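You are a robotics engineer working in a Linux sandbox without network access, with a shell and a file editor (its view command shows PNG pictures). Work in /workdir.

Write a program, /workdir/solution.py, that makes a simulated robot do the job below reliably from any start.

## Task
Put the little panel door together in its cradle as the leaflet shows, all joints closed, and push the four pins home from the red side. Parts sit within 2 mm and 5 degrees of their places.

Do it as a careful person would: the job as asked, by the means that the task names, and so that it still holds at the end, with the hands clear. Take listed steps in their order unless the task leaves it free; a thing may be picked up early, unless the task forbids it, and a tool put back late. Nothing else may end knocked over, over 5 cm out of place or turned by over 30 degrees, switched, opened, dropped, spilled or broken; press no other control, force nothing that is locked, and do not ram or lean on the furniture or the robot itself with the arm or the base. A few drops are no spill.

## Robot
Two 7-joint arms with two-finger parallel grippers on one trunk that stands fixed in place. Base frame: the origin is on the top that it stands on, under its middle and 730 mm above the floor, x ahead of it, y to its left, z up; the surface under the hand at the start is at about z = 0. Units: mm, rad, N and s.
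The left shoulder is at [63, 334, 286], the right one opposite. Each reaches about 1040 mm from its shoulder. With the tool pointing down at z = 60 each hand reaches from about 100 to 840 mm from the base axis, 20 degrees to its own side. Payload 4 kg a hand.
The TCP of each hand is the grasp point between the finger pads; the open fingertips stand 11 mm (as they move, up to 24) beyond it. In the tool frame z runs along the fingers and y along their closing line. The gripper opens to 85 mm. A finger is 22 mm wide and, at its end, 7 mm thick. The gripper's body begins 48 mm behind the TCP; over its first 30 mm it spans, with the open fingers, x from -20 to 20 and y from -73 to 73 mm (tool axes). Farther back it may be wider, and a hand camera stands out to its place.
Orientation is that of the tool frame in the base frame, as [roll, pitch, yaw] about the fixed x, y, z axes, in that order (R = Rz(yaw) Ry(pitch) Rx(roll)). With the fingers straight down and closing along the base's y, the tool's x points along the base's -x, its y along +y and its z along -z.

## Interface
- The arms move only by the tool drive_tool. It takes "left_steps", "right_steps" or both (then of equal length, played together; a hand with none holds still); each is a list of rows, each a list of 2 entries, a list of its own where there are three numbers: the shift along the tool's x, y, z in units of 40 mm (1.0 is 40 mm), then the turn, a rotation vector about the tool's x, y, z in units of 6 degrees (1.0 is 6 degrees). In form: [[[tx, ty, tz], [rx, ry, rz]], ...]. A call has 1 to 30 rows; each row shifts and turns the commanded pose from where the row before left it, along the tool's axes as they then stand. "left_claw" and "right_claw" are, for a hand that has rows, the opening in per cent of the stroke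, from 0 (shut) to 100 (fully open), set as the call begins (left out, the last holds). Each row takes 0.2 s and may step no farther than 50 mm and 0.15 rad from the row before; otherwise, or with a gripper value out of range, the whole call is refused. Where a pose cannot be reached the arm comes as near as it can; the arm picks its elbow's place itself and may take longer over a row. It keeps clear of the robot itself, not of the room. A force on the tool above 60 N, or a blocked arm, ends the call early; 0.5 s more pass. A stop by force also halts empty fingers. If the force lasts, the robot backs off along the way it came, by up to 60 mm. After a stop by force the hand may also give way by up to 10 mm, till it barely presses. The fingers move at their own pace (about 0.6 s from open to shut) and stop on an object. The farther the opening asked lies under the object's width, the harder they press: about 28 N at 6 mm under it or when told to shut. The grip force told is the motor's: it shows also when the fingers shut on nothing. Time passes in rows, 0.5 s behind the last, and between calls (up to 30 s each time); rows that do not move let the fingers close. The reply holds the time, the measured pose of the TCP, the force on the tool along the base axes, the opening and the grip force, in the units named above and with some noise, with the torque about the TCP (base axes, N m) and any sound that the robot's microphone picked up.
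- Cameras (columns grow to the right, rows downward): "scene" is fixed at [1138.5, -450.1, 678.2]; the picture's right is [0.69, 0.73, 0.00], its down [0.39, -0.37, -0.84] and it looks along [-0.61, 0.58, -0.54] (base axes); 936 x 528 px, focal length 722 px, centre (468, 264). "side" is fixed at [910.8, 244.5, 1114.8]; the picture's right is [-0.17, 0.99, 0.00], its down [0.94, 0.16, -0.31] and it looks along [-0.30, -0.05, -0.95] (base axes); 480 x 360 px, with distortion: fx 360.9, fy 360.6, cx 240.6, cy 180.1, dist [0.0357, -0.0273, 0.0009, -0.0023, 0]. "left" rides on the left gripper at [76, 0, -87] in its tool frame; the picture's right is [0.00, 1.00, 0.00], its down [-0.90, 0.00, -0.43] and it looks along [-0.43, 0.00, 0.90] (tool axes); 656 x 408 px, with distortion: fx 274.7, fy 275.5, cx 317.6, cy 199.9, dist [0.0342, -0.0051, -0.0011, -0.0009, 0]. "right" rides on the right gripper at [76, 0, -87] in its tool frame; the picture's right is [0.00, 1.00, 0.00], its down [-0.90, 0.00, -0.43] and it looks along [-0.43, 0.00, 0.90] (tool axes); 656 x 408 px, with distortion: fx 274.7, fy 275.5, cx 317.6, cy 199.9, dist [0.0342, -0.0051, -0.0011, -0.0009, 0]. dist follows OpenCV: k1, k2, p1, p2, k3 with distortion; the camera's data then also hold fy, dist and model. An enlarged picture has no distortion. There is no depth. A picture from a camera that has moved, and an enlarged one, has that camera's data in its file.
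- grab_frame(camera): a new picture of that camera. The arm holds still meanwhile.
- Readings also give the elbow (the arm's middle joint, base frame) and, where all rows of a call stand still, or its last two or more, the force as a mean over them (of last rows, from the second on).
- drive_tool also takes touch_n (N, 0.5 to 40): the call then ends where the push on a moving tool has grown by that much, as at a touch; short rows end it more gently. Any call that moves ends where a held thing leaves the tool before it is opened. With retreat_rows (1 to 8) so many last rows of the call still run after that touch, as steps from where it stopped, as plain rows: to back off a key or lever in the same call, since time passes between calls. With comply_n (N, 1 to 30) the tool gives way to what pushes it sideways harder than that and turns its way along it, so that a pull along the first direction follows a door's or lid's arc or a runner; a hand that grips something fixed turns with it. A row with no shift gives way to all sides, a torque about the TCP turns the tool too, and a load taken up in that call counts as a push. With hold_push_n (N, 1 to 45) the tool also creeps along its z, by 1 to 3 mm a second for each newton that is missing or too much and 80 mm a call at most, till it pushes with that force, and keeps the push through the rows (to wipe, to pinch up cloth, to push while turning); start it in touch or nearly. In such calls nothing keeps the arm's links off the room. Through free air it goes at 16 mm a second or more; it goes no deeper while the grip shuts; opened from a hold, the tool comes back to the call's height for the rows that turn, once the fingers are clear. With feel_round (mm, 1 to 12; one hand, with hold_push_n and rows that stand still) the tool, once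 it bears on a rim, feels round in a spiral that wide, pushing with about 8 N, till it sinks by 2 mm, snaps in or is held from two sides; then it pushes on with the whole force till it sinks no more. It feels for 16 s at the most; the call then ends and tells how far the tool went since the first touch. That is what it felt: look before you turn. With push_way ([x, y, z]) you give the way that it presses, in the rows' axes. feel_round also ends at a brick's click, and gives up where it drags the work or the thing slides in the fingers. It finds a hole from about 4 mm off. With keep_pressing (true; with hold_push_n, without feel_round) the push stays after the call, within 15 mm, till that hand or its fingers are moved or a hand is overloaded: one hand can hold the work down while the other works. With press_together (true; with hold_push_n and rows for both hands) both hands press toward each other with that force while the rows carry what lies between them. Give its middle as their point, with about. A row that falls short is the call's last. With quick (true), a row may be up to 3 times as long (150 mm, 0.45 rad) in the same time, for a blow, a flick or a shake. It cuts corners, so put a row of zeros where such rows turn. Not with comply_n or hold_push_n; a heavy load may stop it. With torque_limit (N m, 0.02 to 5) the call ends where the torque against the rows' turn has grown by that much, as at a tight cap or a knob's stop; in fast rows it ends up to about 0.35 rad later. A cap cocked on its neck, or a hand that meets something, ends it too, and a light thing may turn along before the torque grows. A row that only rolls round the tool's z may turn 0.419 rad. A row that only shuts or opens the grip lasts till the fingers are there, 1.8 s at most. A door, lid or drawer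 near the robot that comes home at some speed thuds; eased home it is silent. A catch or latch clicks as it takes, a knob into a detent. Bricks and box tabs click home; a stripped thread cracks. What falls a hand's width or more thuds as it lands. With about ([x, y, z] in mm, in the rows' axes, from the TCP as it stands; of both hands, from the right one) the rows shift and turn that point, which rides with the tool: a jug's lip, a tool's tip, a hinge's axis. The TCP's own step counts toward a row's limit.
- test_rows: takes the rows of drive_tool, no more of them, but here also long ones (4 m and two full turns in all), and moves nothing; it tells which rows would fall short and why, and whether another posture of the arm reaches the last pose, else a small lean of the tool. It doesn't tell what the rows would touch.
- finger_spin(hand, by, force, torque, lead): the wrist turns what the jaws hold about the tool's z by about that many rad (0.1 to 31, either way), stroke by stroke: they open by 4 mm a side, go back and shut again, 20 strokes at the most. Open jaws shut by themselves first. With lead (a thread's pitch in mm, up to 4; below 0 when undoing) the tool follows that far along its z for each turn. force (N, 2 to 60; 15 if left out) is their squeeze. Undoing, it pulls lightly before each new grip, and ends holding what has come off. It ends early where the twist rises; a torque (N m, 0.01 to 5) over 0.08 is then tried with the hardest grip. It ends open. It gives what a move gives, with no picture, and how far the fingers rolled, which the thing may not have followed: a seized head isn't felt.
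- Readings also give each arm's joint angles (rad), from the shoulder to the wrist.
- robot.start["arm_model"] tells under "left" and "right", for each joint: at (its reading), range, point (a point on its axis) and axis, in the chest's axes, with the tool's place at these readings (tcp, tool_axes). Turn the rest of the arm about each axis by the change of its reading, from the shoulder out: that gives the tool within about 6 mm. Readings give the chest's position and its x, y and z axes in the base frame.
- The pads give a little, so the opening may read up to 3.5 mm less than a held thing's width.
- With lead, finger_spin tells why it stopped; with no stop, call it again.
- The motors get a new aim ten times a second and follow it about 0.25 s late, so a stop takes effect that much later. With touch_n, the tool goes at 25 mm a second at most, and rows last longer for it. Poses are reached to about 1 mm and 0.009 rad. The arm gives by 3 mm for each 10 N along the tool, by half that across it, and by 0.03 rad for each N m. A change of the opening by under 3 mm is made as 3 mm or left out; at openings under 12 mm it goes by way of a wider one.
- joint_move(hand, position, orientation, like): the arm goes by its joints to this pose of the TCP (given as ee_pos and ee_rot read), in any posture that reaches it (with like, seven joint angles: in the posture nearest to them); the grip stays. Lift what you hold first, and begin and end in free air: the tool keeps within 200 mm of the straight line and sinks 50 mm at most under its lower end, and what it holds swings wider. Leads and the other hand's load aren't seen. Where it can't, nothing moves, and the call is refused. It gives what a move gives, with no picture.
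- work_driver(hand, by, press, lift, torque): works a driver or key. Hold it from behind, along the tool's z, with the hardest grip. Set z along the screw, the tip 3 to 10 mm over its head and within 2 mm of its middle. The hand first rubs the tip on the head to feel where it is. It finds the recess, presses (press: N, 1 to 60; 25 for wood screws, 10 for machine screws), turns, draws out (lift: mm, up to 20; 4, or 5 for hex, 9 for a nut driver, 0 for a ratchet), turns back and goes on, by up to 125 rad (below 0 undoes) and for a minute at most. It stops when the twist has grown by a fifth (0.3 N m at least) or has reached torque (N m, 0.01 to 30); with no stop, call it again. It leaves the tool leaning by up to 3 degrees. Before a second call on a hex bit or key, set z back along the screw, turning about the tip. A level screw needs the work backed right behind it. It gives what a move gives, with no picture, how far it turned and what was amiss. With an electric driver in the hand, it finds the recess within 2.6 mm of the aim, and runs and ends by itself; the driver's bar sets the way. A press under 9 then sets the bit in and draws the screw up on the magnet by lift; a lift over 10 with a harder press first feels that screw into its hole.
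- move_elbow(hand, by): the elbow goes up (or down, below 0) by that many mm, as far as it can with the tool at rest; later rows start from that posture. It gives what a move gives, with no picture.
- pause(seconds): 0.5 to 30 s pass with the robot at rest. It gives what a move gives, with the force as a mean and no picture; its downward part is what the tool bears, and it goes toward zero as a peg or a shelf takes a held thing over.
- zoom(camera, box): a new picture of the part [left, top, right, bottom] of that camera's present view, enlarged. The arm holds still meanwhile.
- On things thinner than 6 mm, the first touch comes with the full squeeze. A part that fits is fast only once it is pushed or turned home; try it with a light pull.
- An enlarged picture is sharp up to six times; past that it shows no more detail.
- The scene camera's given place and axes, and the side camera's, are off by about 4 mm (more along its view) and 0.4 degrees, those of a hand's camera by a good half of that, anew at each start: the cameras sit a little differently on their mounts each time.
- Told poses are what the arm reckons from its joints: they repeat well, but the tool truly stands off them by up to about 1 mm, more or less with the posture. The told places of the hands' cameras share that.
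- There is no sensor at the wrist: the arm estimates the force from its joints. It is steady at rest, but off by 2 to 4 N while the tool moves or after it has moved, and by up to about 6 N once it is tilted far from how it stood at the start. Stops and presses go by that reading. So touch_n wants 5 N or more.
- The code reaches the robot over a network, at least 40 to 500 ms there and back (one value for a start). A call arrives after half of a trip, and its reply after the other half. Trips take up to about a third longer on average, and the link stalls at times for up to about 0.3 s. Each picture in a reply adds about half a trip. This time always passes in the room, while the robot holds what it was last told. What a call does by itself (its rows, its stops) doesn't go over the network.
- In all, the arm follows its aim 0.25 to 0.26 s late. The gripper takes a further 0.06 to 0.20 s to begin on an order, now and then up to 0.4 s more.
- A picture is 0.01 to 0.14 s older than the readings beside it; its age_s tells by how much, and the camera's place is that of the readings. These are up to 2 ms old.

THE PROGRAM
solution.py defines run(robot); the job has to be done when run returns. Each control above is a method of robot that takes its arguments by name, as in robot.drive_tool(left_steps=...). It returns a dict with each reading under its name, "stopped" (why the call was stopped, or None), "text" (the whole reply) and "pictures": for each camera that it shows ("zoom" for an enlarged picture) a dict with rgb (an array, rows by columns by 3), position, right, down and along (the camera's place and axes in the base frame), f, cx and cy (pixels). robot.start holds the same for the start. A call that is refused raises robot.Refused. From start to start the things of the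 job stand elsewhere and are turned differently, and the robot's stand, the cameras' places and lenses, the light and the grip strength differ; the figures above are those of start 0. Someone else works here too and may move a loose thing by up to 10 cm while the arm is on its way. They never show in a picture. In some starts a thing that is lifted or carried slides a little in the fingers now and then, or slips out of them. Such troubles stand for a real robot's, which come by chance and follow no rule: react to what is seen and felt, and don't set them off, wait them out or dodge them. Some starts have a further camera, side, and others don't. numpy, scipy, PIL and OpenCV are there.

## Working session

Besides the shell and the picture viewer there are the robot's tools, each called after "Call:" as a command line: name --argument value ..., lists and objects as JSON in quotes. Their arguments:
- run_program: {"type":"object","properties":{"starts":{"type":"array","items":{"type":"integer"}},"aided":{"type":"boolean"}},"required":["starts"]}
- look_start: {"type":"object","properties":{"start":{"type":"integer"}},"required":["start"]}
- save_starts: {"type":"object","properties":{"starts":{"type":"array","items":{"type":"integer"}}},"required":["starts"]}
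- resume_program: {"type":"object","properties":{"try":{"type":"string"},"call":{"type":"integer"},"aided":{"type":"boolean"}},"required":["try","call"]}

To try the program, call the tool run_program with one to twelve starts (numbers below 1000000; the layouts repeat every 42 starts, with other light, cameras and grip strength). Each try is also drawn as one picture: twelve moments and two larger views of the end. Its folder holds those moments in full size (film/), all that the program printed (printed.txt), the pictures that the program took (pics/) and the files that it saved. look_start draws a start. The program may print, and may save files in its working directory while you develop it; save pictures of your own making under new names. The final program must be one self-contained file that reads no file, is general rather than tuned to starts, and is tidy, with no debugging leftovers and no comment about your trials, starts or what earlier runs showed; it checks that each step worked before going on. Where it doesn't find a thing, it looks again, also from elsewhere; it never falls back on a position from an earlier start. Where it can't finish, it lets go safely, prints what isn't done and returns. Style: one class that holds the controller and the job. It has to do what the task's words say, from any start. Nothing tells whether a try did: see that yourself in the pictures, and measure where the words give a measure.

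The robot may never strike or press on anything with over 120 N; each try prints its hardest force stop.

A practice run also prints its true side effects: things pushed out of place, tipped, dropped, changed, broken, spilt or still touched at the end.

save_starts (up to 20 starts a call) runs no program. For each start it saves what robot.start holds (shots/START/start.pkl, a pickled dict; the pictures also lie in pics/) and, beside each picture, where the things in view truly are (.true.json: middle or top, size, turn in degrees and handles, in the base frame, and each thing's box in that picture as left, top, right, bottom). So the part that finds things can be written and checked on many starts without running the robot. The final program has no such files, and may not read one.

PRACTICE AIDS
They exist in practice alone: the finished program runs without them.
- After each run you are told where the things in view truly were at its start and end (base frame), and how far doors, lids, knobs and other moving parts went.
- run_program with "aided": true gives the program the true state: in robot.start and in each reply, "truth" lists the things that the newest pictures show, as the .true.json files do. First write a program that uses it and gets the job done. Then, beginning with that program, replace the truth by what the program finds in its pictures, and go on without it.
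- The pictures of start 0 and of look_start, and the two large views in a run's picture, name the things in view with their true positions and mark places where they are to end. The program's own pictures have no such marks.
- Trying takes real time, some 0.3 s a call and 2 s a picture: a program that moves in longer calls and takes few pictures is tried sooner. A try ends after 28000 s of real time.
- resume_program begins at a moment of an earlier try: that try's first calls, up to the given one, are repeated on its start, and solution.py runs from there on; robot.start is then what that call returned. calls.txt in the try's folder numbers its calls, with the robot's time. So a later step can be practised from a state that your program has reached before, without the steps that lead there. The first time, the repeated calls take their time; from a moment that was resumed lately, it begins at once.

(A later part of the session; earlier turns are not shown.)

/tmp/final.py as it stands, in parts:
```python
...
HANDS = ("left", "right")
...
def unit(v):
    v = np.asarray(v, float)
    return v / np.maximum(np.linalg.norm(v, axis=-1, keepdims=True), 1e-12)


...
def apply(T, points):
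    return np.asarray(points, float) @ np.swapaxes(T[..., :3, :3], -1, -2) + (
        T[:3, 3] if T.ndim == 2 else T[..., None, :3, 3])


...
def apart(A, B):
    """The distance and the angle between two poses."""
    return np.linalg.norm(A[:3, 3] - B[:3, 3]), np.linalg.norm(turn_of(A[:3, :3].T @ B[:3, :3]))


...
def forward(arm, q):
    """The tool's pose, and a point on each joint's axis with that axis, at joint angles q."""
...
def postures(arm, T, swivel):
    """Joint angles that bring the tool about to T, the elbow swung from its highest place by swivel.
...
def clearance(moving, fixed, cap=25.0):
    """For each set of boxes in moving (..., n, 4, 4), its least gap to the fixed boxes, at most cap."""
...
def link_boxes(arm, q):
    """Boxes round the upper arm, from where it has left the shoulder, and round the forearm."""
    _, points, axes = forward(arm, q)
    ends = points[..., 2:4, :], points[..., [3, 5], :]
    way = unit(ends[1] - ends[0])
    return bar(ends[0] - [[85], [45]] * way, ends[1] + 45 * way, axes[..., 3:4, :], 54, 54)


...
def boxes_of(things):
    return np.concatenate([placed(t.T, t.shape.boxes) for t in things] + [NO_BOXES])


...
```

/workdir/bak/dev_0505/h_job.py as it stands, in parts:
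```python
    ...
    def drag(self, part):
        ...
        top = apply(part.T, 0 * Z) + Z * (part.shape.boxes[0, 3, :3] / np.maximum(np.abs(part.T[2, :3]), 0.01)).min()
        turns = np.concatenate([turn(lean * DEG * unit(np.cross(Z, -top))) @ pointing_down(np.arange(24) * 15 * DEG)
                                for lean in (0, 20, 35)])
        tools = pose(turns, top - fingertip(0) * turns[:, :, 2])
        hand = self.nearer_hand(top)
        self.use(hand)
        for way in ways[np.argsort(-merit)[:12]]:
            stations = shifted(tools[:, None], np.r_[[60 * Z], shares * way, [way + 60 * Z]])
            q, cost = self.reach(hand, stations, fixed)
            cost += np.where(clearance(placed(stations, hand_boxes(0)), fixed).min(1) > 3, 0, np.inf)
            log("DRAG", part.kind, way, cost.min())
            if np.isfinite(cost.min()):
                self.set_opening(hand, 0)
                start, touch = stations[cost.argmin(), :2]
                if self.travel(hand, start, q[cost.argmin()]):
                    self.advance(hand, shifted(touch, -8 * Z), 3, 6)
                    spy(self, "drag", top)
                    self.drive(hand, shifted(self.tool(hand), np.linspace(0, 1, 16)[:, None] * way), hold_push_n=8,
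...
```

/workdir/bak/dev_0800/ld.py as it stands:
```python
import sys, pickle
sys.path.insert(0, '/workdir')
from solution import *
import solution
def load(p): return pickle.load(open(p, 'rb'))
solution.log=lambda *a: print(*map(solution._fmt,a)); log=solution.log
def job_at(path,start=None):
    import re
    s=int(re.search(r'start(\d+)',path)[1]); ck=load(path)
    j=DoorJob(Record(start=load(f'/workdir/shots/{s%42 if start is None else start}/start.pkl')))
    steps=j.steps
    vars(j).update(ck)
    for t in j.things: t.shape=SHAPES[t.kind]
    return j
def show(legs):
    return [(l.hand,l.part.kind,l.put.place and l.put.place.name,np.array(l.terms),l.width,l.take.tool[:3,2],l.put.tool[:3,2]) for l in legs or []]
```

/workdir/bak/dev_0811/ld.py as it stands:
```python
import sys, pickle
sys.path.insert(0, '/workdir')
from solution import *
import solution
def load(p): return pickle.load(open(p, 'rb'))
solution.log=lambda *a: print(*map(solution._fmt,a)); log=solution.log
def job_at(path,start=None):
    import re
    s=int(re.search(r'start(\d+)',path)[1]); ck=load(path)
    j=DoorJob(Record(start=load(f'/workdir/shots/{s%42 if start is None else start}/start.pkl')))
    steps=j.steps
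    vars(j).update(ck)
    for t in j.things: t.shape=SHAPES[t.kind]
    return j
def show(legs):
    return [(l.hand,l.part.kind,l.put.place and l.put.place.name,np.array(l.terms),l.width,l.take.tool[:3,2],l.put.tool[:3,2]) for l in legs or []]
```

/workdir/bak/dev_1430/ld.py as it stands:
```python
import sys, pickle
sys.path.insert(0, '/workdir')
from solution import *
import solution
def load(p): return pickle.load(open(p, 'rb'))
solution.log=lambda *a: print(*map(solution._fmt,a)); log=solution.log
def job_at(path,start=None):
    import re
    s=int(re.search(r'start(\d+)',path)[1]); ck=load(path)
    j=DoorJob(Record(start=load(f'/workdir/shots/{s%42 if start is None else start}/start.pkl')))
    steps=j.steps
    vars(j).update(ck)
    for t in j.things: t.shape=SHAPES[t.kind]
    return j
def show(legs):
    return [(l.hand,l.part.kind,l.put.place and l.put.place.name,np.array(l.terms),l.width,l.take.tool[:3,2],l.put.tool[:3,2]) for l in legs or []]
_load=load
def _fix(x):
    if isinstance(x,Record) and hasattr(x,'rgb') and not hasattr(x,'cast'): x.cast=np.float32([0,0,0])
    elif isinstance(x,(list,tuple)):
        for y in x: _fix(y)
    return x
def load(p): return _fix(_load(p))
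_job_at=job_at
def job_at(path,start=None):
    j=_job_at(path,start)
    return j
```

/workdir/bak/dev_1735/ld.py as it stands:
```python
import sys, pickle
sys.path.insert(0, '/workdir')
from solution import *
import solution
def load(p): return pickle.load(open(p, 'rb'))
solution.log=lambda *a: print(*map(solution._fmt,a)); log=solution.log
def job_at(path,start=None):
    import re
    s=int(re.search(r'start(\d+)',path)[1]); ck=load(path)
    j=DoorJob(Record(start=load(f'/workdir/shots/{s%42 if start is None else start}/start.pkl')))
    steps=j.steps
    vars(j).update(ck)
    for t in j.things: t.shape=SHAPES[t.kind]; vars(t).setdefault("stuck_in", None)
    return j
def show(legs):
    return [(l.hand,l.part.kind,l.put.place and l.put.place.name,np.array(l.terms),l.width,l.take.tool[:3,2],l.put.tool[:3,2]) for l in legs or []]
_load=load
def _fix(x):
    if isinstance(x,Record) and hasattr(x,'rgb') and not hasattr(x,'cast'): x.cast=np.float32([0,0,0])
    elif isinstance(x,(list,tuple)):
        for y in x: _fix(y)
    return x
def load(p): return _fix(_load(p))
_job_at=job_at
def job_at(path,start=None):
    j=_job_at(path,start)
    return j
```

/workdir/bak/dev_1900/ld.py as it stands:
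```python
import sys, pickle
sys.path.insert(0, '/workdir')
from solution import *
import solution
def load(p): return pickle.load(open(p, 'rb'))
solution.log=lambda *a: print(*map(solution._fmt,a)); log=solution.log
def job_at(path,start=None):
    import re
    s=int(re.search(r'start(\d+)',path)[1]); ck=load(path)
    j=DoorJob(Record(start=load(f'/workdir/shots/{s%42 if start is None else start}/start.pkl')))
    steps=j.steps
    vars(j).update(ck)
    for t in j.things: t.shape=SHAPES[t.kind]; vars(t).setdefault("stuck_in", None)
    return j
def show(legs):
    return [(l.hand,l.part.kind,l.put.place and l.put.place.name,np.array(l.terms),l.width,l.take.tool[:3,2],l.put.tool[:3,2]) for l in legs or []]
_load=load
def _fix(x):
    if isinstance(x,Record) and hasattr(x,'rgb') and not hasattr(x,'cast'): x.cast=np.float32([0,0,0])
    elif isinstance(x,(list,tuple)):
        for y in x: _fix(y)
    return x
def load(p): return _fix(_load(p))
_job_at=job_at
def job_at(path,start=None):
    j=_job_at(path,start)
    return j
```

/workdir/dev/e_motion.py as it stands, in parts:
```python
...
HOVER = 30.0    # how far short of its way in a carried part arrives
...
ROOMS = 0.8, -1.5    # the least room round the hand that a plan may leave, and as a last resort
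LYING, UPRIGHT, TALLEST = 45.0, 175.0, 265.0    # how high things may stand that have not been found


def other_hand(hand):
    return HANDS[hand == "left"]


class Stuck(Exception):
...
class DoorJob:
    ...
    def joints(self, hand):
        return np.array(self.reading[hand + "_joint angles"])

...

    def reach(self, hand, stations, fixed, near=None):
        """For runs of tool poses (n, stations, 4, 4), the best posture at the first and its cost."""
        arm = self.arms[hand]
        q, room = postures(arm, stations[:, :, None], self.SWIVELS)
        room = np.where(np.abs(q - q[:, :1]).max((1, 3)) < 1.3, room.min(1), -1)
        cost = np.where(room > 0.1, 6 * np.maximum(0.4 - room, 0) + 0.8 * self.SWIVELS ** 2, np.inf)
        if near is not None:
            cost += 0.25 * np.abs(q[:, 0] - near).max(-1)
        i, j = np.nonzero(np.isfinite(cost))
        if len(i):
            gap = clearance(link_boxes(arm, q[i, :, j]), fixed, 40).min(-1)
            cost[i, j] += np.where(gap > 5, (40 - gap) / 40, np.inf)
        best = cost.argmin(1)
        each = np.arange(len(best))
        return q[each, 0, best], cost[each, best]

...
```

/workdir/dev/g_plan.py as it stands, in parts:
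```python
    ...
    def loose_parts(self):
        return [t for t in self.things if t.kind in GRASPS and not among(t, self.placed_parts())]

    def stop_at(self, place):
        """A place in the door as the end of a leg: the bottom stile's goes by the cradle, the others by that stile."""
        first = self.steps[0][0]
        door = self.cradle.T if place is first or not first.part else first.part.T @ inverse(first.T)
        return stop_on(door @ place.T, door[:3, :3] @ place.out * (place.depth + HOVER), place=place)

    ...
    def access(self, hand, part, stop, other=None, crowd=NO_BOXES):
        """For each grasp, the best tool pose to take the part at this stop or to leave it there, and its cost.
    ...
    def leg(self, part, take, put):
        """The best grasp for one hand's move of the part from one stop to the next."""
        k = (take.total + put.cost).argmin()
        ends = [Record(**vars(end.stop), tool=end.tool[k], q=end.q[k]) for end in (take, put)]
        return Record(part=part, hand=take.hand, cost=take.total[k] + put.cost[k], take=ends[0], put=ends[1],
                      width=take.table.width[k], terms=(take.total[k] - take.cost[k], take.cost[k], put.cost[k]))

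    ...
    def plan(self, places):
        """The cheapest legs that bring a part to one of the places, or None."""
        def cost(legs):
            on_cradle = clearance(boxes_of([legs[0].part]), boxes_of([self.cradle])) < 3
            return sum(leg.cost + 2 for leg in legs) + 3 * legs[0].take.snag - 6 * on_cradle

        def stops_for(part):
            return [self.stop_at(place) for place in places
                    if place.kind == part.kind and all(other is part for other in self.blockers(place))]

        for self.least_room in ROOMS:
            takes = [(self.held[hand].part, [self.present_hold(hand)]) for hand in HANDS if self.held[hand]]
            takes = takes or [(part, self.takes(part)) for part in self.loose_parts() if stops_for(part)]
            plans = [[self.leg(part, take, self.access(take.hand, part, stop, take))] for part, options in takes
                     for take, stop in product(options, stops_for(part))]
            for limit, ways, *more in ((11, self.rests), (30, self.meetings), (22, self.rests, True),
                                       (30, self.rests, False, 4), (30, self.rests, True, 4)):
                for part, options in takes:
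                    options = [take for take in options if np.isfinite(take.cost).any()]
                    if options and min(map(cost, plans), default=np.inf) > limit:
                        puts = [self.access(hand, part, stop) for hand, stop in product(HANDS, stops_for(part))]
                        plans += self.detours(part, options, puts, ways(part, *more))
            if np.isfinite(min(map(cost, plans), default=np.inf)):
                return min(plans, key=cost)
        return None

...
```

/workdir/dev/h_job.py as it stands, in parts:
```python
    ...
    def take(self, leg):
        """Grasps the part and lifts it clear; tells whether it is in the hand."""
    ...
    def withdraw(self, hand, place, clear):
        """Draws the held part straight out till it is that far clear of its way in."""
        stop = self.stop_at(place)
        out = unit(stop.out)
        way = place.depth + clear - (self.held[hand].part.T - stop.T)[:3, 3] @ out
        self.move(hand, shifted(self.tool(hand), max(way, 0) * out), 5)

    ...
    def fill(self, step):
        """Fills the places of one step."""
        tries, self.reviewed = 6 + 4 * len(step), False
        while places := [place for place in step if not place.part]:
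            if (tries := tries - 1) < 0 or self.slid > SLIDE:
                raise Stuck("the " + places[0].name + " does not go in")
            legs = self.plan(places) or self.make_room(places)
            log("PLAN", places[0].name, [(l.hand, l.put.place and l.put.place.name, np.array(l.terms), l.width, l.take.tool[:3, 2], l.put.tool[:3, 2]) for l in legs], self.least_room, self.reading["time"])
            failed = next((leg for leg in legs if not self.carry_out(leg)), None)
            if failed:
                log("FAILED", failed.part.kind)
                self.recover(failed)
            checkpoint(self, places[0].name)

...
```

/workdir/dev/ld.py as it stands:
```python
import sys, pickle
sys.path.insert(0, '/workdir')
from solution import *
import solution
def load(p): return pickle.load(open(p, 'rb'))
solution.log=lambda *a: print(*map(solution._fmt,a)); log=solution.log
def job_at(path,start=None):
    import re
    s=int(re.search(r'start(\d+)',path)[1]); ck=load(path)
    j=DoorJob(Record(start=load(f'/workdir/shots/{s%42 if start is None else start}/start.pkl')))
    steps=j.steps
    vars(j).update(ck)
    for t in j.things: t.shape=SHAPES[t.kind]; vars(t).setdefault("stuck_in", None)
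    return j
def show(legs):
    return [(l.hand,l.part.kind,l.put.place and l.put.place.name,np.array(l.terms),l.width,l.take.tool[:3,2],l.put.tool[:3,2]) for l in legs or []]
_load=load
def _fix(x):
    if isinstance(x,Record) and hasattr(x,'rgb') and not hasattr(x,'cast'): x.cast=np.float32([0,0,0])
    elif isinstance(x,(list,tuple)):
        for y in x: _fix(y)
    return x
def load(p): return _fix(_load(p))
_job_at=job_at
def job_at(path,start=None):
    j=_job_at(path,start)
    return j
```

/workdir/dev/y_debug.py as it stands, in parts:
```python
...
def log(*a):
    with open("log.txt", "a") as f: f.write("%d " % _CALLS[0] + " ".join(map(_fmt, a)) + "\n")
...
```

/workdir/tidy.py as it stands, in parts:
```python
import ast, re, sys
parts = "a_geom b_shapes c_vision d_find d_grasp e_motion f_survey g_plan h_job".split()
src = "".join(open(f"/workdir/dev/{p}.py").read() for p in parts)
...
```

```bash
cd /workdir; cat > /tmp/r3.py <<'E'
exec(open('/workdir/dev/ld.py').read())
for c in (281,282,283):
    j=job_at('/workdir/runs/037_start98/ck_%d.pkl'%c)
    a=j.arms['left']; q=j.joints('left'); L=link_boxes(a,q)
    lf=[t for t in j.things if t.kind=='leaflet'][0]
    _,P,_=forward(a,q)
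    edge=apply(lf.T,[(x,55,263) for x in np.arange(-210,211,5)])
    u=unit(P[3]-P[1]); s=(edge-P[1])@u; d=np.linalg.norm(edge-P[1]-s[:,None]*u,axis=1)
    print(c,q,lf.T[:3,3],[clearance(L[:1],b[None]) for b in boxes_of([lf])],'edge dist',d.min(),'at',s[d.argmin()],edge[d.argmin()])
j=job_at('/workdir/runs/037_start97/ck_330.pkl',772561)
a=j.arms['left']; lf=[t for t in j.things if t.kind=='leaflet'][0]
for q2 in (1.23,1.3,1.35,1.4):
    q=np.array([0,q2,0,.87,-.86,1.48,.14]); L=link_boxes(a,q);_,P,_=forward(a,q)
    edge=apply(lf.T,[(x,55,263) for x in np.arange(-210,211,5)])
    u=unit(P[3]-P[1]); s=(edge-P[1])@u; d=np.linalg.norm(edge-P[1]-s[:,None]*u,axis=1)
    print(q2,clearance(L[:1],boxes_of([lf])),'edge dist',d.min(),'at',s[d.argmin()])
pins=[t for t in j.loose_parts()]
place=j.steps[-2][0]
old=j.reach
def reach(hand,stations,fixed,near=None):
    arm=j.arms[hand]
    q,room=postures(arm,stations[:,:,None],np.zeros(1))
    for i in np.nonzero(room.min((1,2))>0.1)[0]:
        print(i,stations[i,0,:3,2],q[i,:,0,1],room[i,:,0],clearance(link_boxes(arm,q[i,:,0]),fixed,40))
    return old(hand,stations,fixed,near)
j.reach=reach
j.least_room=-1.5
j.access('left',pins[0],j.stop_at(place))
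E
python3 /tmp/r3.py; sed -n 247,275p runs/037_start97/log.txt | cut -c1-170
```

```text
281 [ 0.2   1.38 -0.19  0.71  1.24  1.7  -2.18] [258.56 246.48   0.69] [-13.97724372233708, 25.0, 25.0] edge dist 49.041267853517546 at 135.9657297424577 [201.67 309.95 263.66]
282 [ 0.2   1.41 -0.35  0.67  1.38  1.77 -2.19] [258.56 246.48   0.69] [-18.786061216841098, 25.0, 25.0] edge dist 45.21565430127479 at 137.31888791996323 [201.67 309.95 263.66]
283 [ 0.19  1.38 -0.33  0.69  1.37  1.76 -2.19] [258.56 246.48   0.69] [-15.210439148704497, 25.0, 25.0] edge dist 49.25219345648598 at 135.96850131545963 [201.67 309.95 263.66]
1.23 13.683791348334484 edge dist 69.58770013010832 at 133.5145040598135
1.3 4.260601408860945 edge dist 60.08080911414628 at 138.05385608495462
1.35 -2.6482580974654892 edge dist 53.10773560595574 at 140.88342422919644
1.4 -9.685634561182217 edge dist 46.002559147905956 at 143.3608571248765
0 [-0.25 -0.75 -0.61] [1.24 1.24 1.43] [0.57 0.35 0.29] [ 12.4   11.12 -13.82]
3 [-0.25 -0.75 -0.61] [1.25 1.25 1.44] [0.57 0.35 0.27] [ 11.23  10.11 -15.62]
6 [-0.25 -0.75 -0.61] [1.24 1.24 1.42] [0.57 0.35 0.31] [ 12.87  11.52 -13.12]
9 [-0.25 -0.75 -0.61] [1.25 1.26 1.45] [0.56 0.33 0.22] [ 11.01   9.12 -17.2 ]
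12 [-0.25 -0.75 -0.61] [1.26 1.27 1.47] [0.56 0.34 0.19] [  9.82   8.08 -19.19]
15 [-0.25 -0.75 -0.61] [1.25 1.26 1.45] [0.56 0.33 0.23] [ 11.48   9.53 -16.43]
18 [-0.25 -0.75 -0.61] [1.26 1.28 1.48] [0.54 0.32 0.14] [  9.57   6.97 -21.25]
21 [-0.25 -0.75 -0.61] [1.23 1.24 1.42] [0.57 0.34 0.32] [ 13.33  11.92 -12.44]
24 [-0.25 -0.75 -0.61] [1.27 1.28 1.5 ] [0.55 0.32 0.12] [  8.36   5.9  -23.59]
27 [-0.25 -0.75 -0.61] [1.24 1.25 1.44] [0.55 0.33 0.24] [ 11.95   9.93 -15.68]
30 [-0.25 -0.75 -0.61] [1.26 1.27 1.47] [0.54 0.32 0.15] [ 10.04   7.4  -20.37]
33 [-0.2  -0.88 -0.43] [1.29 1.3  1.45] [0.53 0.35 0.4 ] [  4.86   3.39 -16.97]
34 [-0.25 -0.75 -0.61] [1.23 1.24 1.41] [0.56 0.34 0.33] [ 13.78  12.31 -11.76]
37 [-0.2  -0.88 -0.43] [1.3  1.31 1.47] [0.52 0.34 0.38] [  3.63   1.72 -19.36]
38 [-0.25 -0.75 -0.61] [1.24 1.25 1.44] [0.55 0.33 0.25] [ 12.41  10.33 -14.95]
41 [-0.25 -0.75 -0.61] [1.25 1.27 1.47] [0.54 0.31 0.16] [ 10.52   7.81 -19.52]
330 PLAN first lower pin ((left first lower pin [0.7 1.1 2.8] 15 [-0.0 -0.9 -0.5] [-0.3 -0.8 -0.6])) 0.80 534.60
336 hover pin [-0.4 -0.5 -0.5][0.6 -0.9 -0.6] 0.81 79.53 0.77
338     advance True 1.16 [-1.2 0.2 -1.0] 38.30
339 hover pin [0.1 0.2 -0.6][0.4 0.1 -2.0] 0.83 80.59 0.83
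343     advance True 0.92 [-1.1 -3.2 -0.2] 38.30
344 closed [0.5 -0.6 -0.8][-0.3 0.2 0.2] 14.90 [-1.4 -1.9 -0.4]
352   door [0.1 0.8 0.1][0.0 0.0 0.1] (0.68 82.33) False
352   scene [-0.0 -1.1 -0.4][0.0 -0.0 -0.1] 0.79 185.33
352   part [-0.5 0.3 1.1][0.0 -0.1 0.0] ((0.83 31.31) (0.00 0.00))
352   room 4.65
353     advance True 5.53 [0.0 -1.5 -1.4] 14.90
356   door [-0.4 -0.3 -0.5][0.0 -0.0 -0.2] (0.71 83.72) False
356   scene [-0.2 -0.6 -0.5][0.0 0.1 0.1] 0.81 162.94
356   part [0.0 -0.3 0.5][-0.0 0.1 -0.2] ((0.79 31.06) (0.00 0.00))
360     advance True 0.88 [1.3 -2.8 -1.3] 14.90
362   depth 9.53 nominal 9.73 0.80 st[0,0,57]/0 st[0,2,211]/180 pi[-116,-25,63]/91 ra[117,1,134]/0 ra[0,1,134]/0 ra
363     advance True 1.26 [0.1 -2.1 -2.2] 14.90
365   depth 20.26 nominal 20.66 0.79 st[0,0,57]/0 st[0,2,211]/180 pi[-117,-15,63]/90 ra[117,1,134]/0 ra[0,1,134]/0 ra
366     advance True 1.62 [1.4 0.5 -0.8] 14.90
368   depth 24.50 nominal 24.90 0.80 st[0,0,57]/0 st[0,2,211]/180 pi[-117,-10,63]/90 ra[117,1,134]/0 ra[0,1,134]/0 ra
372   door [-0.0 -0.1 -0.5][0.0 -0.1 0.0] (0.82 252.72) False
372   scene [0.4 0.6 0.5][-0.0 -0.1 -0.1] 0.79 194.03
372   part [1.0 0.2 -0.2][0.0 -0.1 1.8] ((0.86 48.31) (0.00 0.00))
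372 RESULT first lower pin 0.86 1.02 ([1.0 1.0] [1.0 0.7]) st[0,0,57]/0 st[0,1,211]/180 pi[-117,-10,63]/92 ra[117,1,134]/0 ra[0,1,134]/0 ra[-117,1,134]/180 pa[59,1,134]/0
376   door [0.5 -0.7 -0.5][0.0 -0.2 0.1] (0.76 473.30) False
376   scene [-0.3 1.0 1.3][-0.1 0.2 0.2] 0.78 863.10
376   part [0.4 -0.3 -0.2][-0.8 1.3 -0.6] ((0.81 47.91) (0.84 36.43))
376 RESULT first lower pin 0.82 0.27 ([0.3 0.3] [0.5 1.2]) st[0,0,57]/0 st[0,1,211]/180 pi[-117,-10,63]/92 ra[117,0,134]/0 ra[0,1,134]/0 ra[-118,1,134]/180 pa[59,1,134]/0
376 CHECKPOINT first lower pin 601.70
```

```bash
cd /workdir; grep -h "log(" dev/h_job.py | grep -i "fail\|slip"; for d in runs/03[2-8]_start*; do [ -f $d/log.txt ] && grep -H "STOPPED.*left the\|STOPPED.*slip\|STOPPED.*held" $d/log.txt | cut -c1-170; done | head -40; echo; cat runs/03[2-8]_start*/log.txt | grep STOPPED | sed 's/^[0-9]* //' | cut -c1-110 | sort | uniq -c | sort -rn | head; echo; cat runs/03[2-8]_start*/log.txt | grep "PLAN" | grep -c "\] 52 \["; cat runs/03[2-8]_start*/log.txt | grep "PLAN.*pin" | wc -l; ls runs | grep "start18$\|start60$"
```

```text
                log("SLIPPED", part.kind, part.T[:3, 3], self.opening(hand))
                log("FAILED", failed.part.kind)
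runs/032_start42/log.txt:407 STOPPED drive_tool stopped in row 3 (left hand): the held thing left the tool; the commanded pose is now the measured one
runs/032_start43/log.txt:207 STOPPED drive_tool stopped in row 7 (left hand): the held thing left the tool; the commanded pose is now the measured one
runs/032_start49/log.txt:525 STOPPED joint_move stopped (right hand): the held thing left the tool; the commanded pose is now the measured one
runs/032_start51/log.txt:316 STOPPED joint_move stopped (left hand): the held thing left the tool; the commanded pose is now the measured one
runs/032_start53/log.txt:387 STOPPED joint_move stopped (left hand): the held thing left the tool; the commanded pose is now the measured one
runs/032_start53/log.txt:450 STOPPED joint_move stopped (right hand): the held thing left the tool; the commanded pose is now the measured one
runs/032_start55/log.txt:384 STOPPED joint_move stopped (left hand): the held thing left the tool; the commanded pose is now the measured one
runs/032_start55/log.txt:434 STOPPED joint_move stopped (left hand): the held thing left the tool; the commanded pose is now the measured one
runs/032_start55/log.txt:500 STOPPED joint_move stopped (right hand): the held thing left the tool; the commanded pose is now the measured one
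runs/034_start52/log.txt:119 STOPPED joint_move stopped (left hand): the held thing left the tool; the commanded pose is now the measured one
runs/034_start59/log.txt:422 STOPPED drive_tool stopped in row 3 (left hand): the held thing left the tool; the commanded pose is now the measured one
runs/034_start62/log.txt:118 STOPPED drive_tool stopped in row 7 (left hand): the held thing left the tool; the commanded pose is now the measured one
runs/034_start62/log.txt:600 STOPPED joint_move stopped (right hand): the held thing left the tool; the commanded pose is now the measured one
runs/037_start52/log.txt:206 STOPPED drive_tool stopped in row 5 (left hand): the held thing left the tool; the commanded pose is now the measured one
runs/037_start52/log.txt:356 STOPPED drive_tool stopped in row 8 (left hand): the held thing left the tool; the commanded pose is now the measured one
runs/037_start52/log.txt:416 STOPPED joint_move stopped (left hand): the held thing left the tool; the commanded pose is now the measured one
runs/037_start87/log.txt:572 STOPPED joint_move stopped (left hand): the held thing left the tool; the commanded pose is now the measured one
runs/037_start89/log.txt:145 STOPPED drive_tool stopped in row 7 (right hand): the held thing left the tool; the commanded pose is now the measured one
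runs/037_start89/log.txt:520 STOPPED joint_move stopped (left hand): the held thing left the tool; the commanded pose is now the measured one
runs/037_start91/log.txt:268 STOPPED joint_move stopped (left hand): the held thing left the tool; the commanded pose is now the measured one
runs/037_start91/log.txt:529 STOPPED joint_move stopped (right hand): the held thing left the tool; the commanded pose is now the measured one
runs/037_start96/log.txt:232 STOPPED drive_tool stopped in row 7 (right hand): the held thing left the tool; the commanded pose is now the measured one
runs/037_start96/log.txt:266 STOPPED drive_tool stopped in row 7 (right hand): the held thing left the tool; the commanded pose is now the measured one
runs/038_start28/log.txt:165 STOPPED joint_move stopped (left hand): the held thing left the tool; the commanded pose is now the measured one
runs/038_start28/log.txt:614 STOPPED joint_move stopped (right hand): the held thing left the tool; the commanded pose is now the measured one
runs/038_start30/log.txt:343 STOPPED joint_move stopped (left hand): the held thing left the tool; the commanded pose is now the measured one
runs/038_start31/log.txt:512 STOPPED joint_move stopped (right hand): the held thing left the tool; the commanded pose is now the measured one
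runs/038_start37/log.txt:228 STOPPED joint_move stopped (left hand): the held thing left the tool; the commanded pose is now the measured one
runs/038_start37/log.txt:510 STOPPED joint_move stopped (left hand): the held thing left the tool; the commanded pose is now the measured one
runs/038_start38/log.txt:361 STOPPED drive_tool stopped in row 7 (left hand): the held thing left the tool; the commanded pose is now the measured one

     13 STOPPED joint_move stopped (left hand): the held thing left the tool; the commanded pose is now the measured o
      7 STOPPED joint_move stopped (right hand): the held thing left the tool; the commanded pose is now the measured 
      3 STOPPED joint_move stopped (left hand): the arm was blocked (upper arm on something outside); the commanded po
      3 STOPPED drive_tool stopped in row 7 (right hand): the held thing left the tool; the commanded pose is now the 
      3 STOPPED drive_tool stopped in row 7 (left hand): the held thing left the tool; the commanded pose is now the m
      2 STOPPED drive_tool stopped in row 3 (left hand): the held thing left the tool; the commanded pose is now the m
      1 STOPPED drive_tool stopped in row 8 (left hand): the held thing left the tool; the commanded pose is now the m
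      1 STOPPED drive_tool stopped in row 5 (left hand): the held thing left the tool; the commanded pose is now the m

37
234
030_start18
033_start60
034_start60
```

```bash
cd /workdir; python3 - <<'E'
import glob,re
for f in sorted(glob.glob('runs/03[2-8]_start*/log.txt')):
    plan=None; closed=0
    L=open(f).read().split('\n')
    for i,l in enumerate(L):
        if ' PLAN ' in l: plan=l; closed=0
        if ' closed ' in l: closed+=1; last=l
        if 'held thing left' in l:
            s=[x for x in L[i:i+8] if 'SLIPPED' in x]
            legs=re.findall(r'\((left|right) ([A-Za-z ]+) \[[^\]]*\] ([\d.]+)',plan)
            off=[x for x in L[i:i+25] if 'TRUTH-OFF' in x]
            print(f[5:-8],l.split()[2],legs[min(closed,len(legs))-1] if legs else None,'calls after close',int(l.split()[0])-int(last.split()[0]),s[0].split('SLIPPED')[1] if s else '', off[0].split('OFF')[1][:50] if off else '')
E
ls runs/034_start60/ck* runs/033_start60/ck*; grep PLAN runs/034_start60/log.txt | cut -c1-220 | tail -5
```

```text
032_start42 drive_tool ('left', 'second upper pin', '15') calls after close 1  pin [425.6 -134.5 31.1] 0.00  drawbore pin [500.0 -219.0 8.0] -54.00 90 114.96
032_start43 drive_tool ('left', 'None', '36.00') calls after close 1  end rail [662.5 504.8 73.5] 4.00  oak end rail [665.0 506.0 21.0] 115.00 92 52.61
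032_start49 joint_move ('right', 'None', '52') calls after close 4  pin [526.7 -94.3 71.8] 0.00  drawbore pin [520.0 -95.0 17.0] 72.00 90 55.18
032_start51 joint_move ('left', 'top stile', '18') calls after close 2  stile [542.5 77.6 277.3] 0.00  oak stile [539.0 34.0 9.0] -180.00 90 119.21
032_start53 joint_move ('left', 'second lower pin', '15') calls after close 3  pin [496.5 439.6 163.2] 0.00  drawbore pin [491.0 508.0 17.0] 173.00 90 161.49
032_start53 joint_move ('right', 'None', '52') calls after close 2  pin [662.7 -67.9 72.2] 0.00  drawbore pin [681.0 -78.0 17.0] 15.00 90 59.04
032_start55 joint_move ('left', 'None', '52') calls after close 5  pin [632.9 521.5 141.4] 4.80  drawbore pin [604.0 556.0 17.0] 47.00 90 132.26
032_start55 joint_move ('left', 'first lower pin', '15') calls after close 2  pin [670.5 376.4 176.2] 0.00  drawbore pin [602.0 383.0 16.0] -139.00 90 113.24
032_start55 joint_move ('right', 'None', '52') calls after close 3  pin [654.0 -196.0 93.3] 0.00  drawbore pin [421.0 -439.0 7.0] -84.00 90 259.35
034_start52 joint_move ('left', 'None', '36.00') calls after close 3  centre rail [484.9 -180.0 100.9] 0.00  drawbore pin [297.0 -151.0 8.0] -165.00 90 113.82
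034_start59 drive_tool ('left', 'None', '15') calls after close 1  pin [524.7 -46.1 30.5] 0.00  drawbore pin [524.0 -46.0 16.0] 19.00 90 14.48
034_start62 drive_tool ('left', 'second end rail', '36.00') calls after close 1  end rail [383.4 574.5 83.6] 25.50  oak end rail [395.0 575.0 31.0] -82.00 111 98.36
034_start62 joint_move ('right', 'None', '15') calls after close 3  pin [229.1 -158.2 79.2] 0.00  drawbore pin [225.0 -51.0 8.0] -74.00 90 128.80
037_start52 drive_tool ('left', 'second end rail', '36.00') calls after close 1  end rail [485.4 -27.6 52.7] 0.00  oak end rail [485.0 -28.0 18.0] 119.00 90 34.73
037_start52 drive_tool ('left', 'first panel', '13.80') calls after close 1  panel [577.5 527.1 145.4] 0.00  raised walnut panel [578.0 527.0 78.0] 86.00 0 67
037_start52 joint_move ('left', 'second panel', '13.80') calls after close 2  panel [576.3 327.2 283.8] 0.00  raised walnut panel [754.0 806.0 -720.0] -49.00 8
037_start87 joint_move ('left', 'second upper pin', '15') calls after close 3  pin [450.3 -146.2 116.3] 0.00  drawbore pin [470.0 -187.0 17.0] 79.00 90 109.16
037_start89 drive_tool ('right', 'first end rail', '36.00') calls after close 1  end rail [407.6 436.8 96.4] 0.00  oak end rail [408.0 436.0 44.0] 0.00 90 52.37
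037_start89 joint_move ('left', 'second lower pin', '15') calls after close 3  pin [627.2 313.6 205.0] 0.00  drawbore pin [576.0 193.0 8.0] -112.00 90 215.26
037_start91 joint_move ('left', 'first panel', '13.80') calls after close 2  panel [567.0 465.6 246.4] 0.00  raised walnut panel [571.0 377.0 34.0] -148.00 69
037_start91 joint_move ('right', 'second lower pin', '15') calls after close 2  pin [505.1 -256.2 95.7] 0.00  drawbore pin [446.0 -305.0 8.0] -148.00 90 116.46
037_start96 drive_tool ('right', 'centre rail', '36.00') calls after close 1  centre rail [365.6 -216.0 73.3] 18.70  oak centre rail [367.0 -209.0 18.0] -164.00 90 10
037_start96 drive_tool ('right', 'centre rail', '36.00') calls after close 1  centre rail [364.3 -209.4 70.4] 20.50  oak centre rail [360.0 -196.0 18.0] -134.00 90 98
038_start28 joint_move ('left', 'second end rail', '36.00') calls after close 3  end rail [451.5 446.9 136.4] 0.00 
038_start28 joint_move ('right', 'second upper pin', '15') calls after close 4  pin [607.8 237.1 335.5] 0.00 
038_start30 joint_move ('left', 'top stile', '18') calls after close 2  stile [562.2 -98.4 113.2] 0.00 
038_start31 joint_move ('right', 'None', '52') calls after close 3  pin [406.9 -25.1 71.7] 5.20 
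038_start37 joint_move ('left', 'first end rail', '36.00') calls after close 2  end rail [557.5 -140.7 107.9] 0.00 
038_start37 joint_move ('left', 'first lower pin', '15') calls after close 4  pin [556.1 -27.9 202.3] 0.00 
038_start38 drive_tool ('left', 'top stile', '18') calls after close 1  stile [553.7 -110.1 76.2] 0.00 
runs/033_start60/ck_71.pkl
runs/033_start60/ck_89.pkl
runs/034_start60/ck_117.pkl
runs/034_start60/ck_162.pkl
runs/034_start60/ck_201.pkl
runs/034_start60/ck_244.pkl
runs/034_start60/ck_276.pkl
runs/034_start60/ck_304.pkl
runs/034_start60/ck_338.pkl
runs/034_start60/ck_387.pkl
runs/034_start60/ck_425.pkl
runs/034_start60/ck_506.pkl
runs/034_start60/ck_567.pkl
runs/034_start60/ck_70.pkl
304 PLAN top stile ((left top stile [0.0 0.0 0.7] 18 [-0.0 0.0 -1.0] [-0.0 0.0 -1.0])) 0.80 591.00
338 PLAN first lower pin ((left second lower pin [0.1 0.0 0.6] 15 [0.9 0.0 -0.5] [-0.2 -0.4 -0.9])) 0.80 645.40
387 PLAN first lower pin ((left first lower pin [0.1 0.1 0.6] 15 [0.6 -0.6 -0.5] [-0.0 -0.5 -0.8])) 0.80 732.10
425 PLAN first upper pin ((right None [0.1 1.0 0.6] 15 [0.1 0.1 -1.0] [0.0 0.0 -1.0]) (left second upper pin [0.3 0.6 0.4] 15 [0.0 0.0 -1.0] [-0.0 -0.0 -1.0])) 0.80 794.50
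506 PLAN first upper pin ((left None [6.0 1.0 0.8] 52 [-0.0 -0.0 -1.0] [0.0 0.0 -1.0]) (left first upper pin [0.3 0.6 0.9] 15 [0.0 0.0 -1.0] [0.2 -0.1 -1.0])) 0.80 942.30
```

```bash
cd /workdir; python3 - <<'E'
P=["/workdir/dev/%s.py"%p for p in "a_geom b_shapes c_vision d_find d_grasp e_motion f_survey g_plan h_job".split()]
def sub(a,b):
    fs=[f for f in P if a in open(f).read()]
    assert len(fs)==1,(a,fs)
    s=open(fs[0]).read(); assert s.count(a)==1,a
    open(fs[0],'w').write(s.replace(a,b))
open('/tmp/ed2.py','w').write('''P=%r
def sub(a,b):
    fs=[f for f in P if a in open(f).read()]
    assert len(fs)==1,(a,fs)
    s=open(fs[0]).read(); assert s.count(a)==1,a
    open(fs[0],'w').write(s.replace(a,b))
'''%P)
E
grep -n "least_room\|ROOMS\|HOVER" dev/[a-h]_*.py dev/y_debug.py | cut -c1-190
cat > /tmp/r4.py <<'E'
exec(open('/workdir/dev/ld.py').read())
import time
for ck in sys.argv[1:]:
    j=job_at('/workdir/runs/%s.pkl'%ck)
    places=next([p for p in s if not p.part] for s in j.steps if any(not p.part for p in s))
    t=time.time(); legs=j.plan(places)
    print(ck,'%.1fs'%(time.time()-t),show(legs),[(l.take.T[:3,3],l.put.T[:3,3]) for l in legs or []])
E
python3 /tmp/r4.py 034_start60/ck_506 034_start60/ck_425 037_start97/ck_376 037_start97/ck_439 037_start97/ck_503
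```

```text
dev/e_motion.py:6:HOVER = 30.0    # how far short of its way in a carried part arrives
dev/e_motion.py:10:ROOMS = 0.8, -1.5    # the least room round the hand that a plan may leave, and as a last resort
dev/e_motion.py:37:        self.failed, self.least_room = {hand: [] for hand in HANDS}, ROOMS[0]
dev/g_plan.py:14:        return stop_on(door @ place.T, door[:3, :3] @ place.out * (place.depth + HOVER), place=place)
dev/g_plan.py:49:                    i, j, room = (a[room > self.least_room] for a in (i, j, room))
dev/g_plan.py:168:        for self.least_room in ROOMS:
dev/h_job.py:431:        self.least_room = ROOMS[0]
dev/h_job.py:502:        self.least_room = ROOMS[0]
dev/h_job.py:587:            self.withdraw(hand, place, HOVER)
dev/h_job.py:618:                if place and self.misfit(part, place) < place.depth + HOVER + 10:
dev/h_job.py:636:            log("PLAN", places[0].name, [(l.hand, l.put.place and l.put.place.name, np.array(l.terms), l.width, l.take.tool[:3, 2], l.put.tool[:3, 2]) for l in legs], self.l
034_start60/ck_506 4.4s [('left', 'pin', None, array([6.  , 1.35, 0.87]), 52, array([-0.03, -0.  , -1.  ]), array([-0.,  0., -1.])), ('left', 'pin', 'first upper pin', array([0.31, 1.15, 1.03]), 15, array([-0.,  0., -1.]), array([ 0.23, -0.12, -0.97]))] [(array([ 406.05, -147.97,   15.93]), array([559.5 , 427.18,  18.01])), (array([559.5 , 427.18,  18.01]), array([675.2 , 187.62, 205.12]))]
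034_start60/ck_425 4.8s [('right', 'pin', None, array([0.05, 1.43, 1.45]), 15, array([ 0.09,  0.06, -0.99]), array([ 0.,  0., -1.])), ('left', 'pin', 'second upper pin', array([0.31, 1.43, 0.43]), 15, array([ 0.,  0., -1.]), array([-0.01, -0.01, -1.  ]))] [(array([ 680.18, -211.99,    9.69]), array([402.41,  22.46,  16.76])), (array([402.41,  22.46,  16.76]), array([470.84, 300.68, 206.5 ]))]
037_start97/ck_376 3.8s [('right', 'pin', None, array([6.  , 1.23, 1.15]), 52, array([-0.02, -0.08, -1.  ]), array([-0., -0., -1.])), ('left', 'pin', 'second lower pin', array([1.13, 1.7 , 2.04]), 15, array([ 0.26,  0.01, -0.97]), array([-0.07, -0.55, -0.84]))] [(array([ 677.32, -236.31,   16.03]), array([431.81, -26.15,  16.11])), (array([431.81, -26.15,  16.11]), array([551.65, 290.85,  62.41]))]
037_start97/ck_439 4.2s [('right', 'pin', None, array([6.  , 1.23, 1.14]), 52, array([-0.02, -0.08, -1.  ]), array([-0., -0., -1.])), ('left', 'pin', 'second upper pin', array([0.31, 1.45, 0.56]), 15, array([-0., -0., -1.]), array([-0.  , -0.01, -1.  ]))] [(array([ 677.32, -236.31,   16.03]), array([420.16, -38.62,  16.14])), (array([420.16, -38.62,  16.14]), array([552.47, 292.67, 205.4 ]))]
037_start97/ck_503 3.1s [('left', 'pin', None, array([ 6.  , 13.5 ,  1.04]), 52, array([ 0.05, -0.22, -0.97]), array([-0., -0., -1.])), ('left', 'pin', 'first upper pin', array([0.31, 1.33, 1.12]), 15, array([-0., -0., -1.]), array([ 0.09, -0.24, -0.97]))] [(array([ 483.37, -188.52,   16.58]), array([649.81, 611.92,  16.51])), (array([649.81, 611.92,  16.51]), array([634.47,  72.44, 205.93]))]
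```

```bash
cd /workdir; python3 - <<'E'
exec(open('/tmp/ed2.py').read())
sub("HOVER = 30.0    # how far short of its way in a carried part arrives\n","")
sub("ROOMS = 0.8, -1.5    # the least room round the hand that a plan may leave, and as a last resort\n","")
sub("how high things may stand that have not been found\n","""how high things may stand that have not been found

# The least room that a plan may leave round the boxes of hand and arm, and how far short of its way in a carried
# part arrives. The tighter margins are last resorts.
ROOMY, _, TIGHT = MARGINS = [Record(hand=hand, arm=arm, hover=hover)
                             for hand, arm, hover in ((0.8, 5, 30), (-1.5, 5, 30), (-1.5, -5, 12))]
""")
sub("self.failed, self.least_room = {hand: [] for hand in HANDS}, ROOMS[0]","self.failed, self.margins = {hand: [] for hand in HANDS}, ROOMY")
sub("(place.depth + HOVER), place=place)","(place.depth + self.margins.hover), place=place)")
sub("room > self.least_room]","room > self.margins.hand]")
sub("for self.least_room in ROOMS:","for self.margins in MARGINS:")
sub("def reach(self, hand, stations, fixed, near=None):","def reach(self, hand, stations, fixed, near=None, least_gap=ROOMY.arm):")
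sub("np.where(gap > 5, (40 - gap) / 40, np.inf)","np.where(gap > least_gap, (40 - gap) / 40 + np.maximum(ROOMY.arm - gap, 0), np.inf)")
sub("self.reach(hand, stations, fixed)\n","self.reach(hand, stations, fixed, least_gap=self.margins.arm)\n")
sub("""        self.least_room = ROOMS[0]
        access = ""","""        self.margins = ROOMY
        access = """)
sub("self.withdraw(hand, place, HOVER)","self.withdraw(hand, place, np.linalg.norm(leg.put.out) - place.depth)")
sub("place.depth + HOVER + 10","place.depth + ROOMY.hover + 10")
sub("self.least_room, self.reading","self.margins.hand, self.reading") if any("self.least_room, self.reading" in open(f).read() for f in P) else None
sub('''        """The best grasp for one hand's move of the part from one stop to the next."""
        k = (take.total + put.cost).argmin()
''','''        """The best grasp for one hand's move of the part between two stops; a long way counts more if it is weak."""
        costs = take.total + put.cost + (1 + take.table.cost) * apart(take.stop.T, put.stop.T)[0] / 600
        k = costs.argmin()
''')
sub("cost=take.total[k] + put.cost[k], take=ends[0]","cost=costs[k], take=ends[0]")
sub("((11, self.rests),","((12, self.rests),")
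E
grep -n "least_room" dev/[a-h]_*.py; grep -n "def press" -A28 dev/h_job.py | sed -n 1,32p; grep -n "def make_room" -A24 dev/h_job.py
```

```text
dev/h_job.py:502:        self.least_room = ROOMS[0]
499:    def press(self, part, place):
500-        """Gives a pin that stands proud one stroke with the shut fingers, if there is a way; returns the hand."""
501-        stop, proud = self.stop_at(place), self.offsets(part, place)[0].mean()
502-        self.least_room = ROOMS[0]
503-        best = min((self.access(hand, part, stop, Record(table=PRESSES, total=PRESSES.cost)) for hand in HANDS),
504-                   key=lambda access: access.total.min())
505-        hand, tool, out = best.hand, best.tool[best.total.argmin()], unit(stop.out)
506-        log("PRESS", place.name, hand, proud, best.total, tool[:3, 2])
507-        if not np.isfinite(best.total.min()):
508-            return hand
509-        self.use(hand)
510-        self.set_opening(hand, 0)
511-        if self.travel(hand, shifted(tool, stop.out), best.q[best.total.argmin()]):
512-            self.move(hand, shifted(tool, (proud + 4) * out), 15)
513-            self.settle(hand, shifted(tool, (proud + 4) * out))
514-            with self.backing(hand, place) if place.yields and proud > 4.5 else nullcontext(False) as backed:
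515-                self.advance(hand, shifted(tool, (-4 if backed else max(proud, 3) - STROKE) * out), 1, 9 + 3 * backed)
516-                spy(self, "press")
517-                self.move(hand, shifted(tool, stop.out / 2), 10)
518-            self.move(hand, shifted(tool, stop.out), 10)
519-        else:
520-            self.failed[hand].append(tool)
521-        return hand
522-
523-    def secure(self, hand, place, part):
524-        """Tells whether the part is home, after pressing it if it is a pin; else it counts as loose or lost."""
525-        pressed, part.stuck_in = [], None
526-        while not self.seated(chain([hand], self.viewpoints(hand, place)), place, part,
527-                              (1.3, 2.0) if part.kind != "pin" else (0.7, 0.7 + 0.3 * min(len(pressed), 3))):
643:    def make_room(self, places):
644-        """Where no plan is open: puts down what is held, moves a part out of the way, or looks at the parts anew."""
645-        for hand in HANDS:
646-            if self.held[hand]:
647-                self.put_down(hand)
648-                return []
649-        for other in (other for place in places for other in self.blockers(place)):
650-            if legs := self.plan_aside(other, self.takes(other)):
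651-                return legs
652-        name = family(places[0].kind)
653-        wanted = [part for part in self.loose_parts() if any(place.kind == part.kind for place in places)]
654-        wanted.sort(key=lambda part: -part.T[2, 3])
655-        for part, other in product(wanted, self.loose_parts()):
656-            if other is not part and other.kind != "panel" and apart(part.T, other.T)[0] < 250:
657-                self.forget(other)
658-                freed = any(np.isfinite(take.cost).any() for take in self.takes(part))
659-                self.things.append(other)
660-                if freed and (legs := self.plan_aside(other, self.takes(other))):
661-                    return legs
662-        if wanted and name == "panel" and np.isfinite((plan := self.plan_scoop(wanted[0])).cost):
663-            if self.scoop(wanted[0], plan):
664-                return []
665-        elif wanted and self.reviewed:
666-            self.drag(wanted[0])
667-        self.reviewed = True
```

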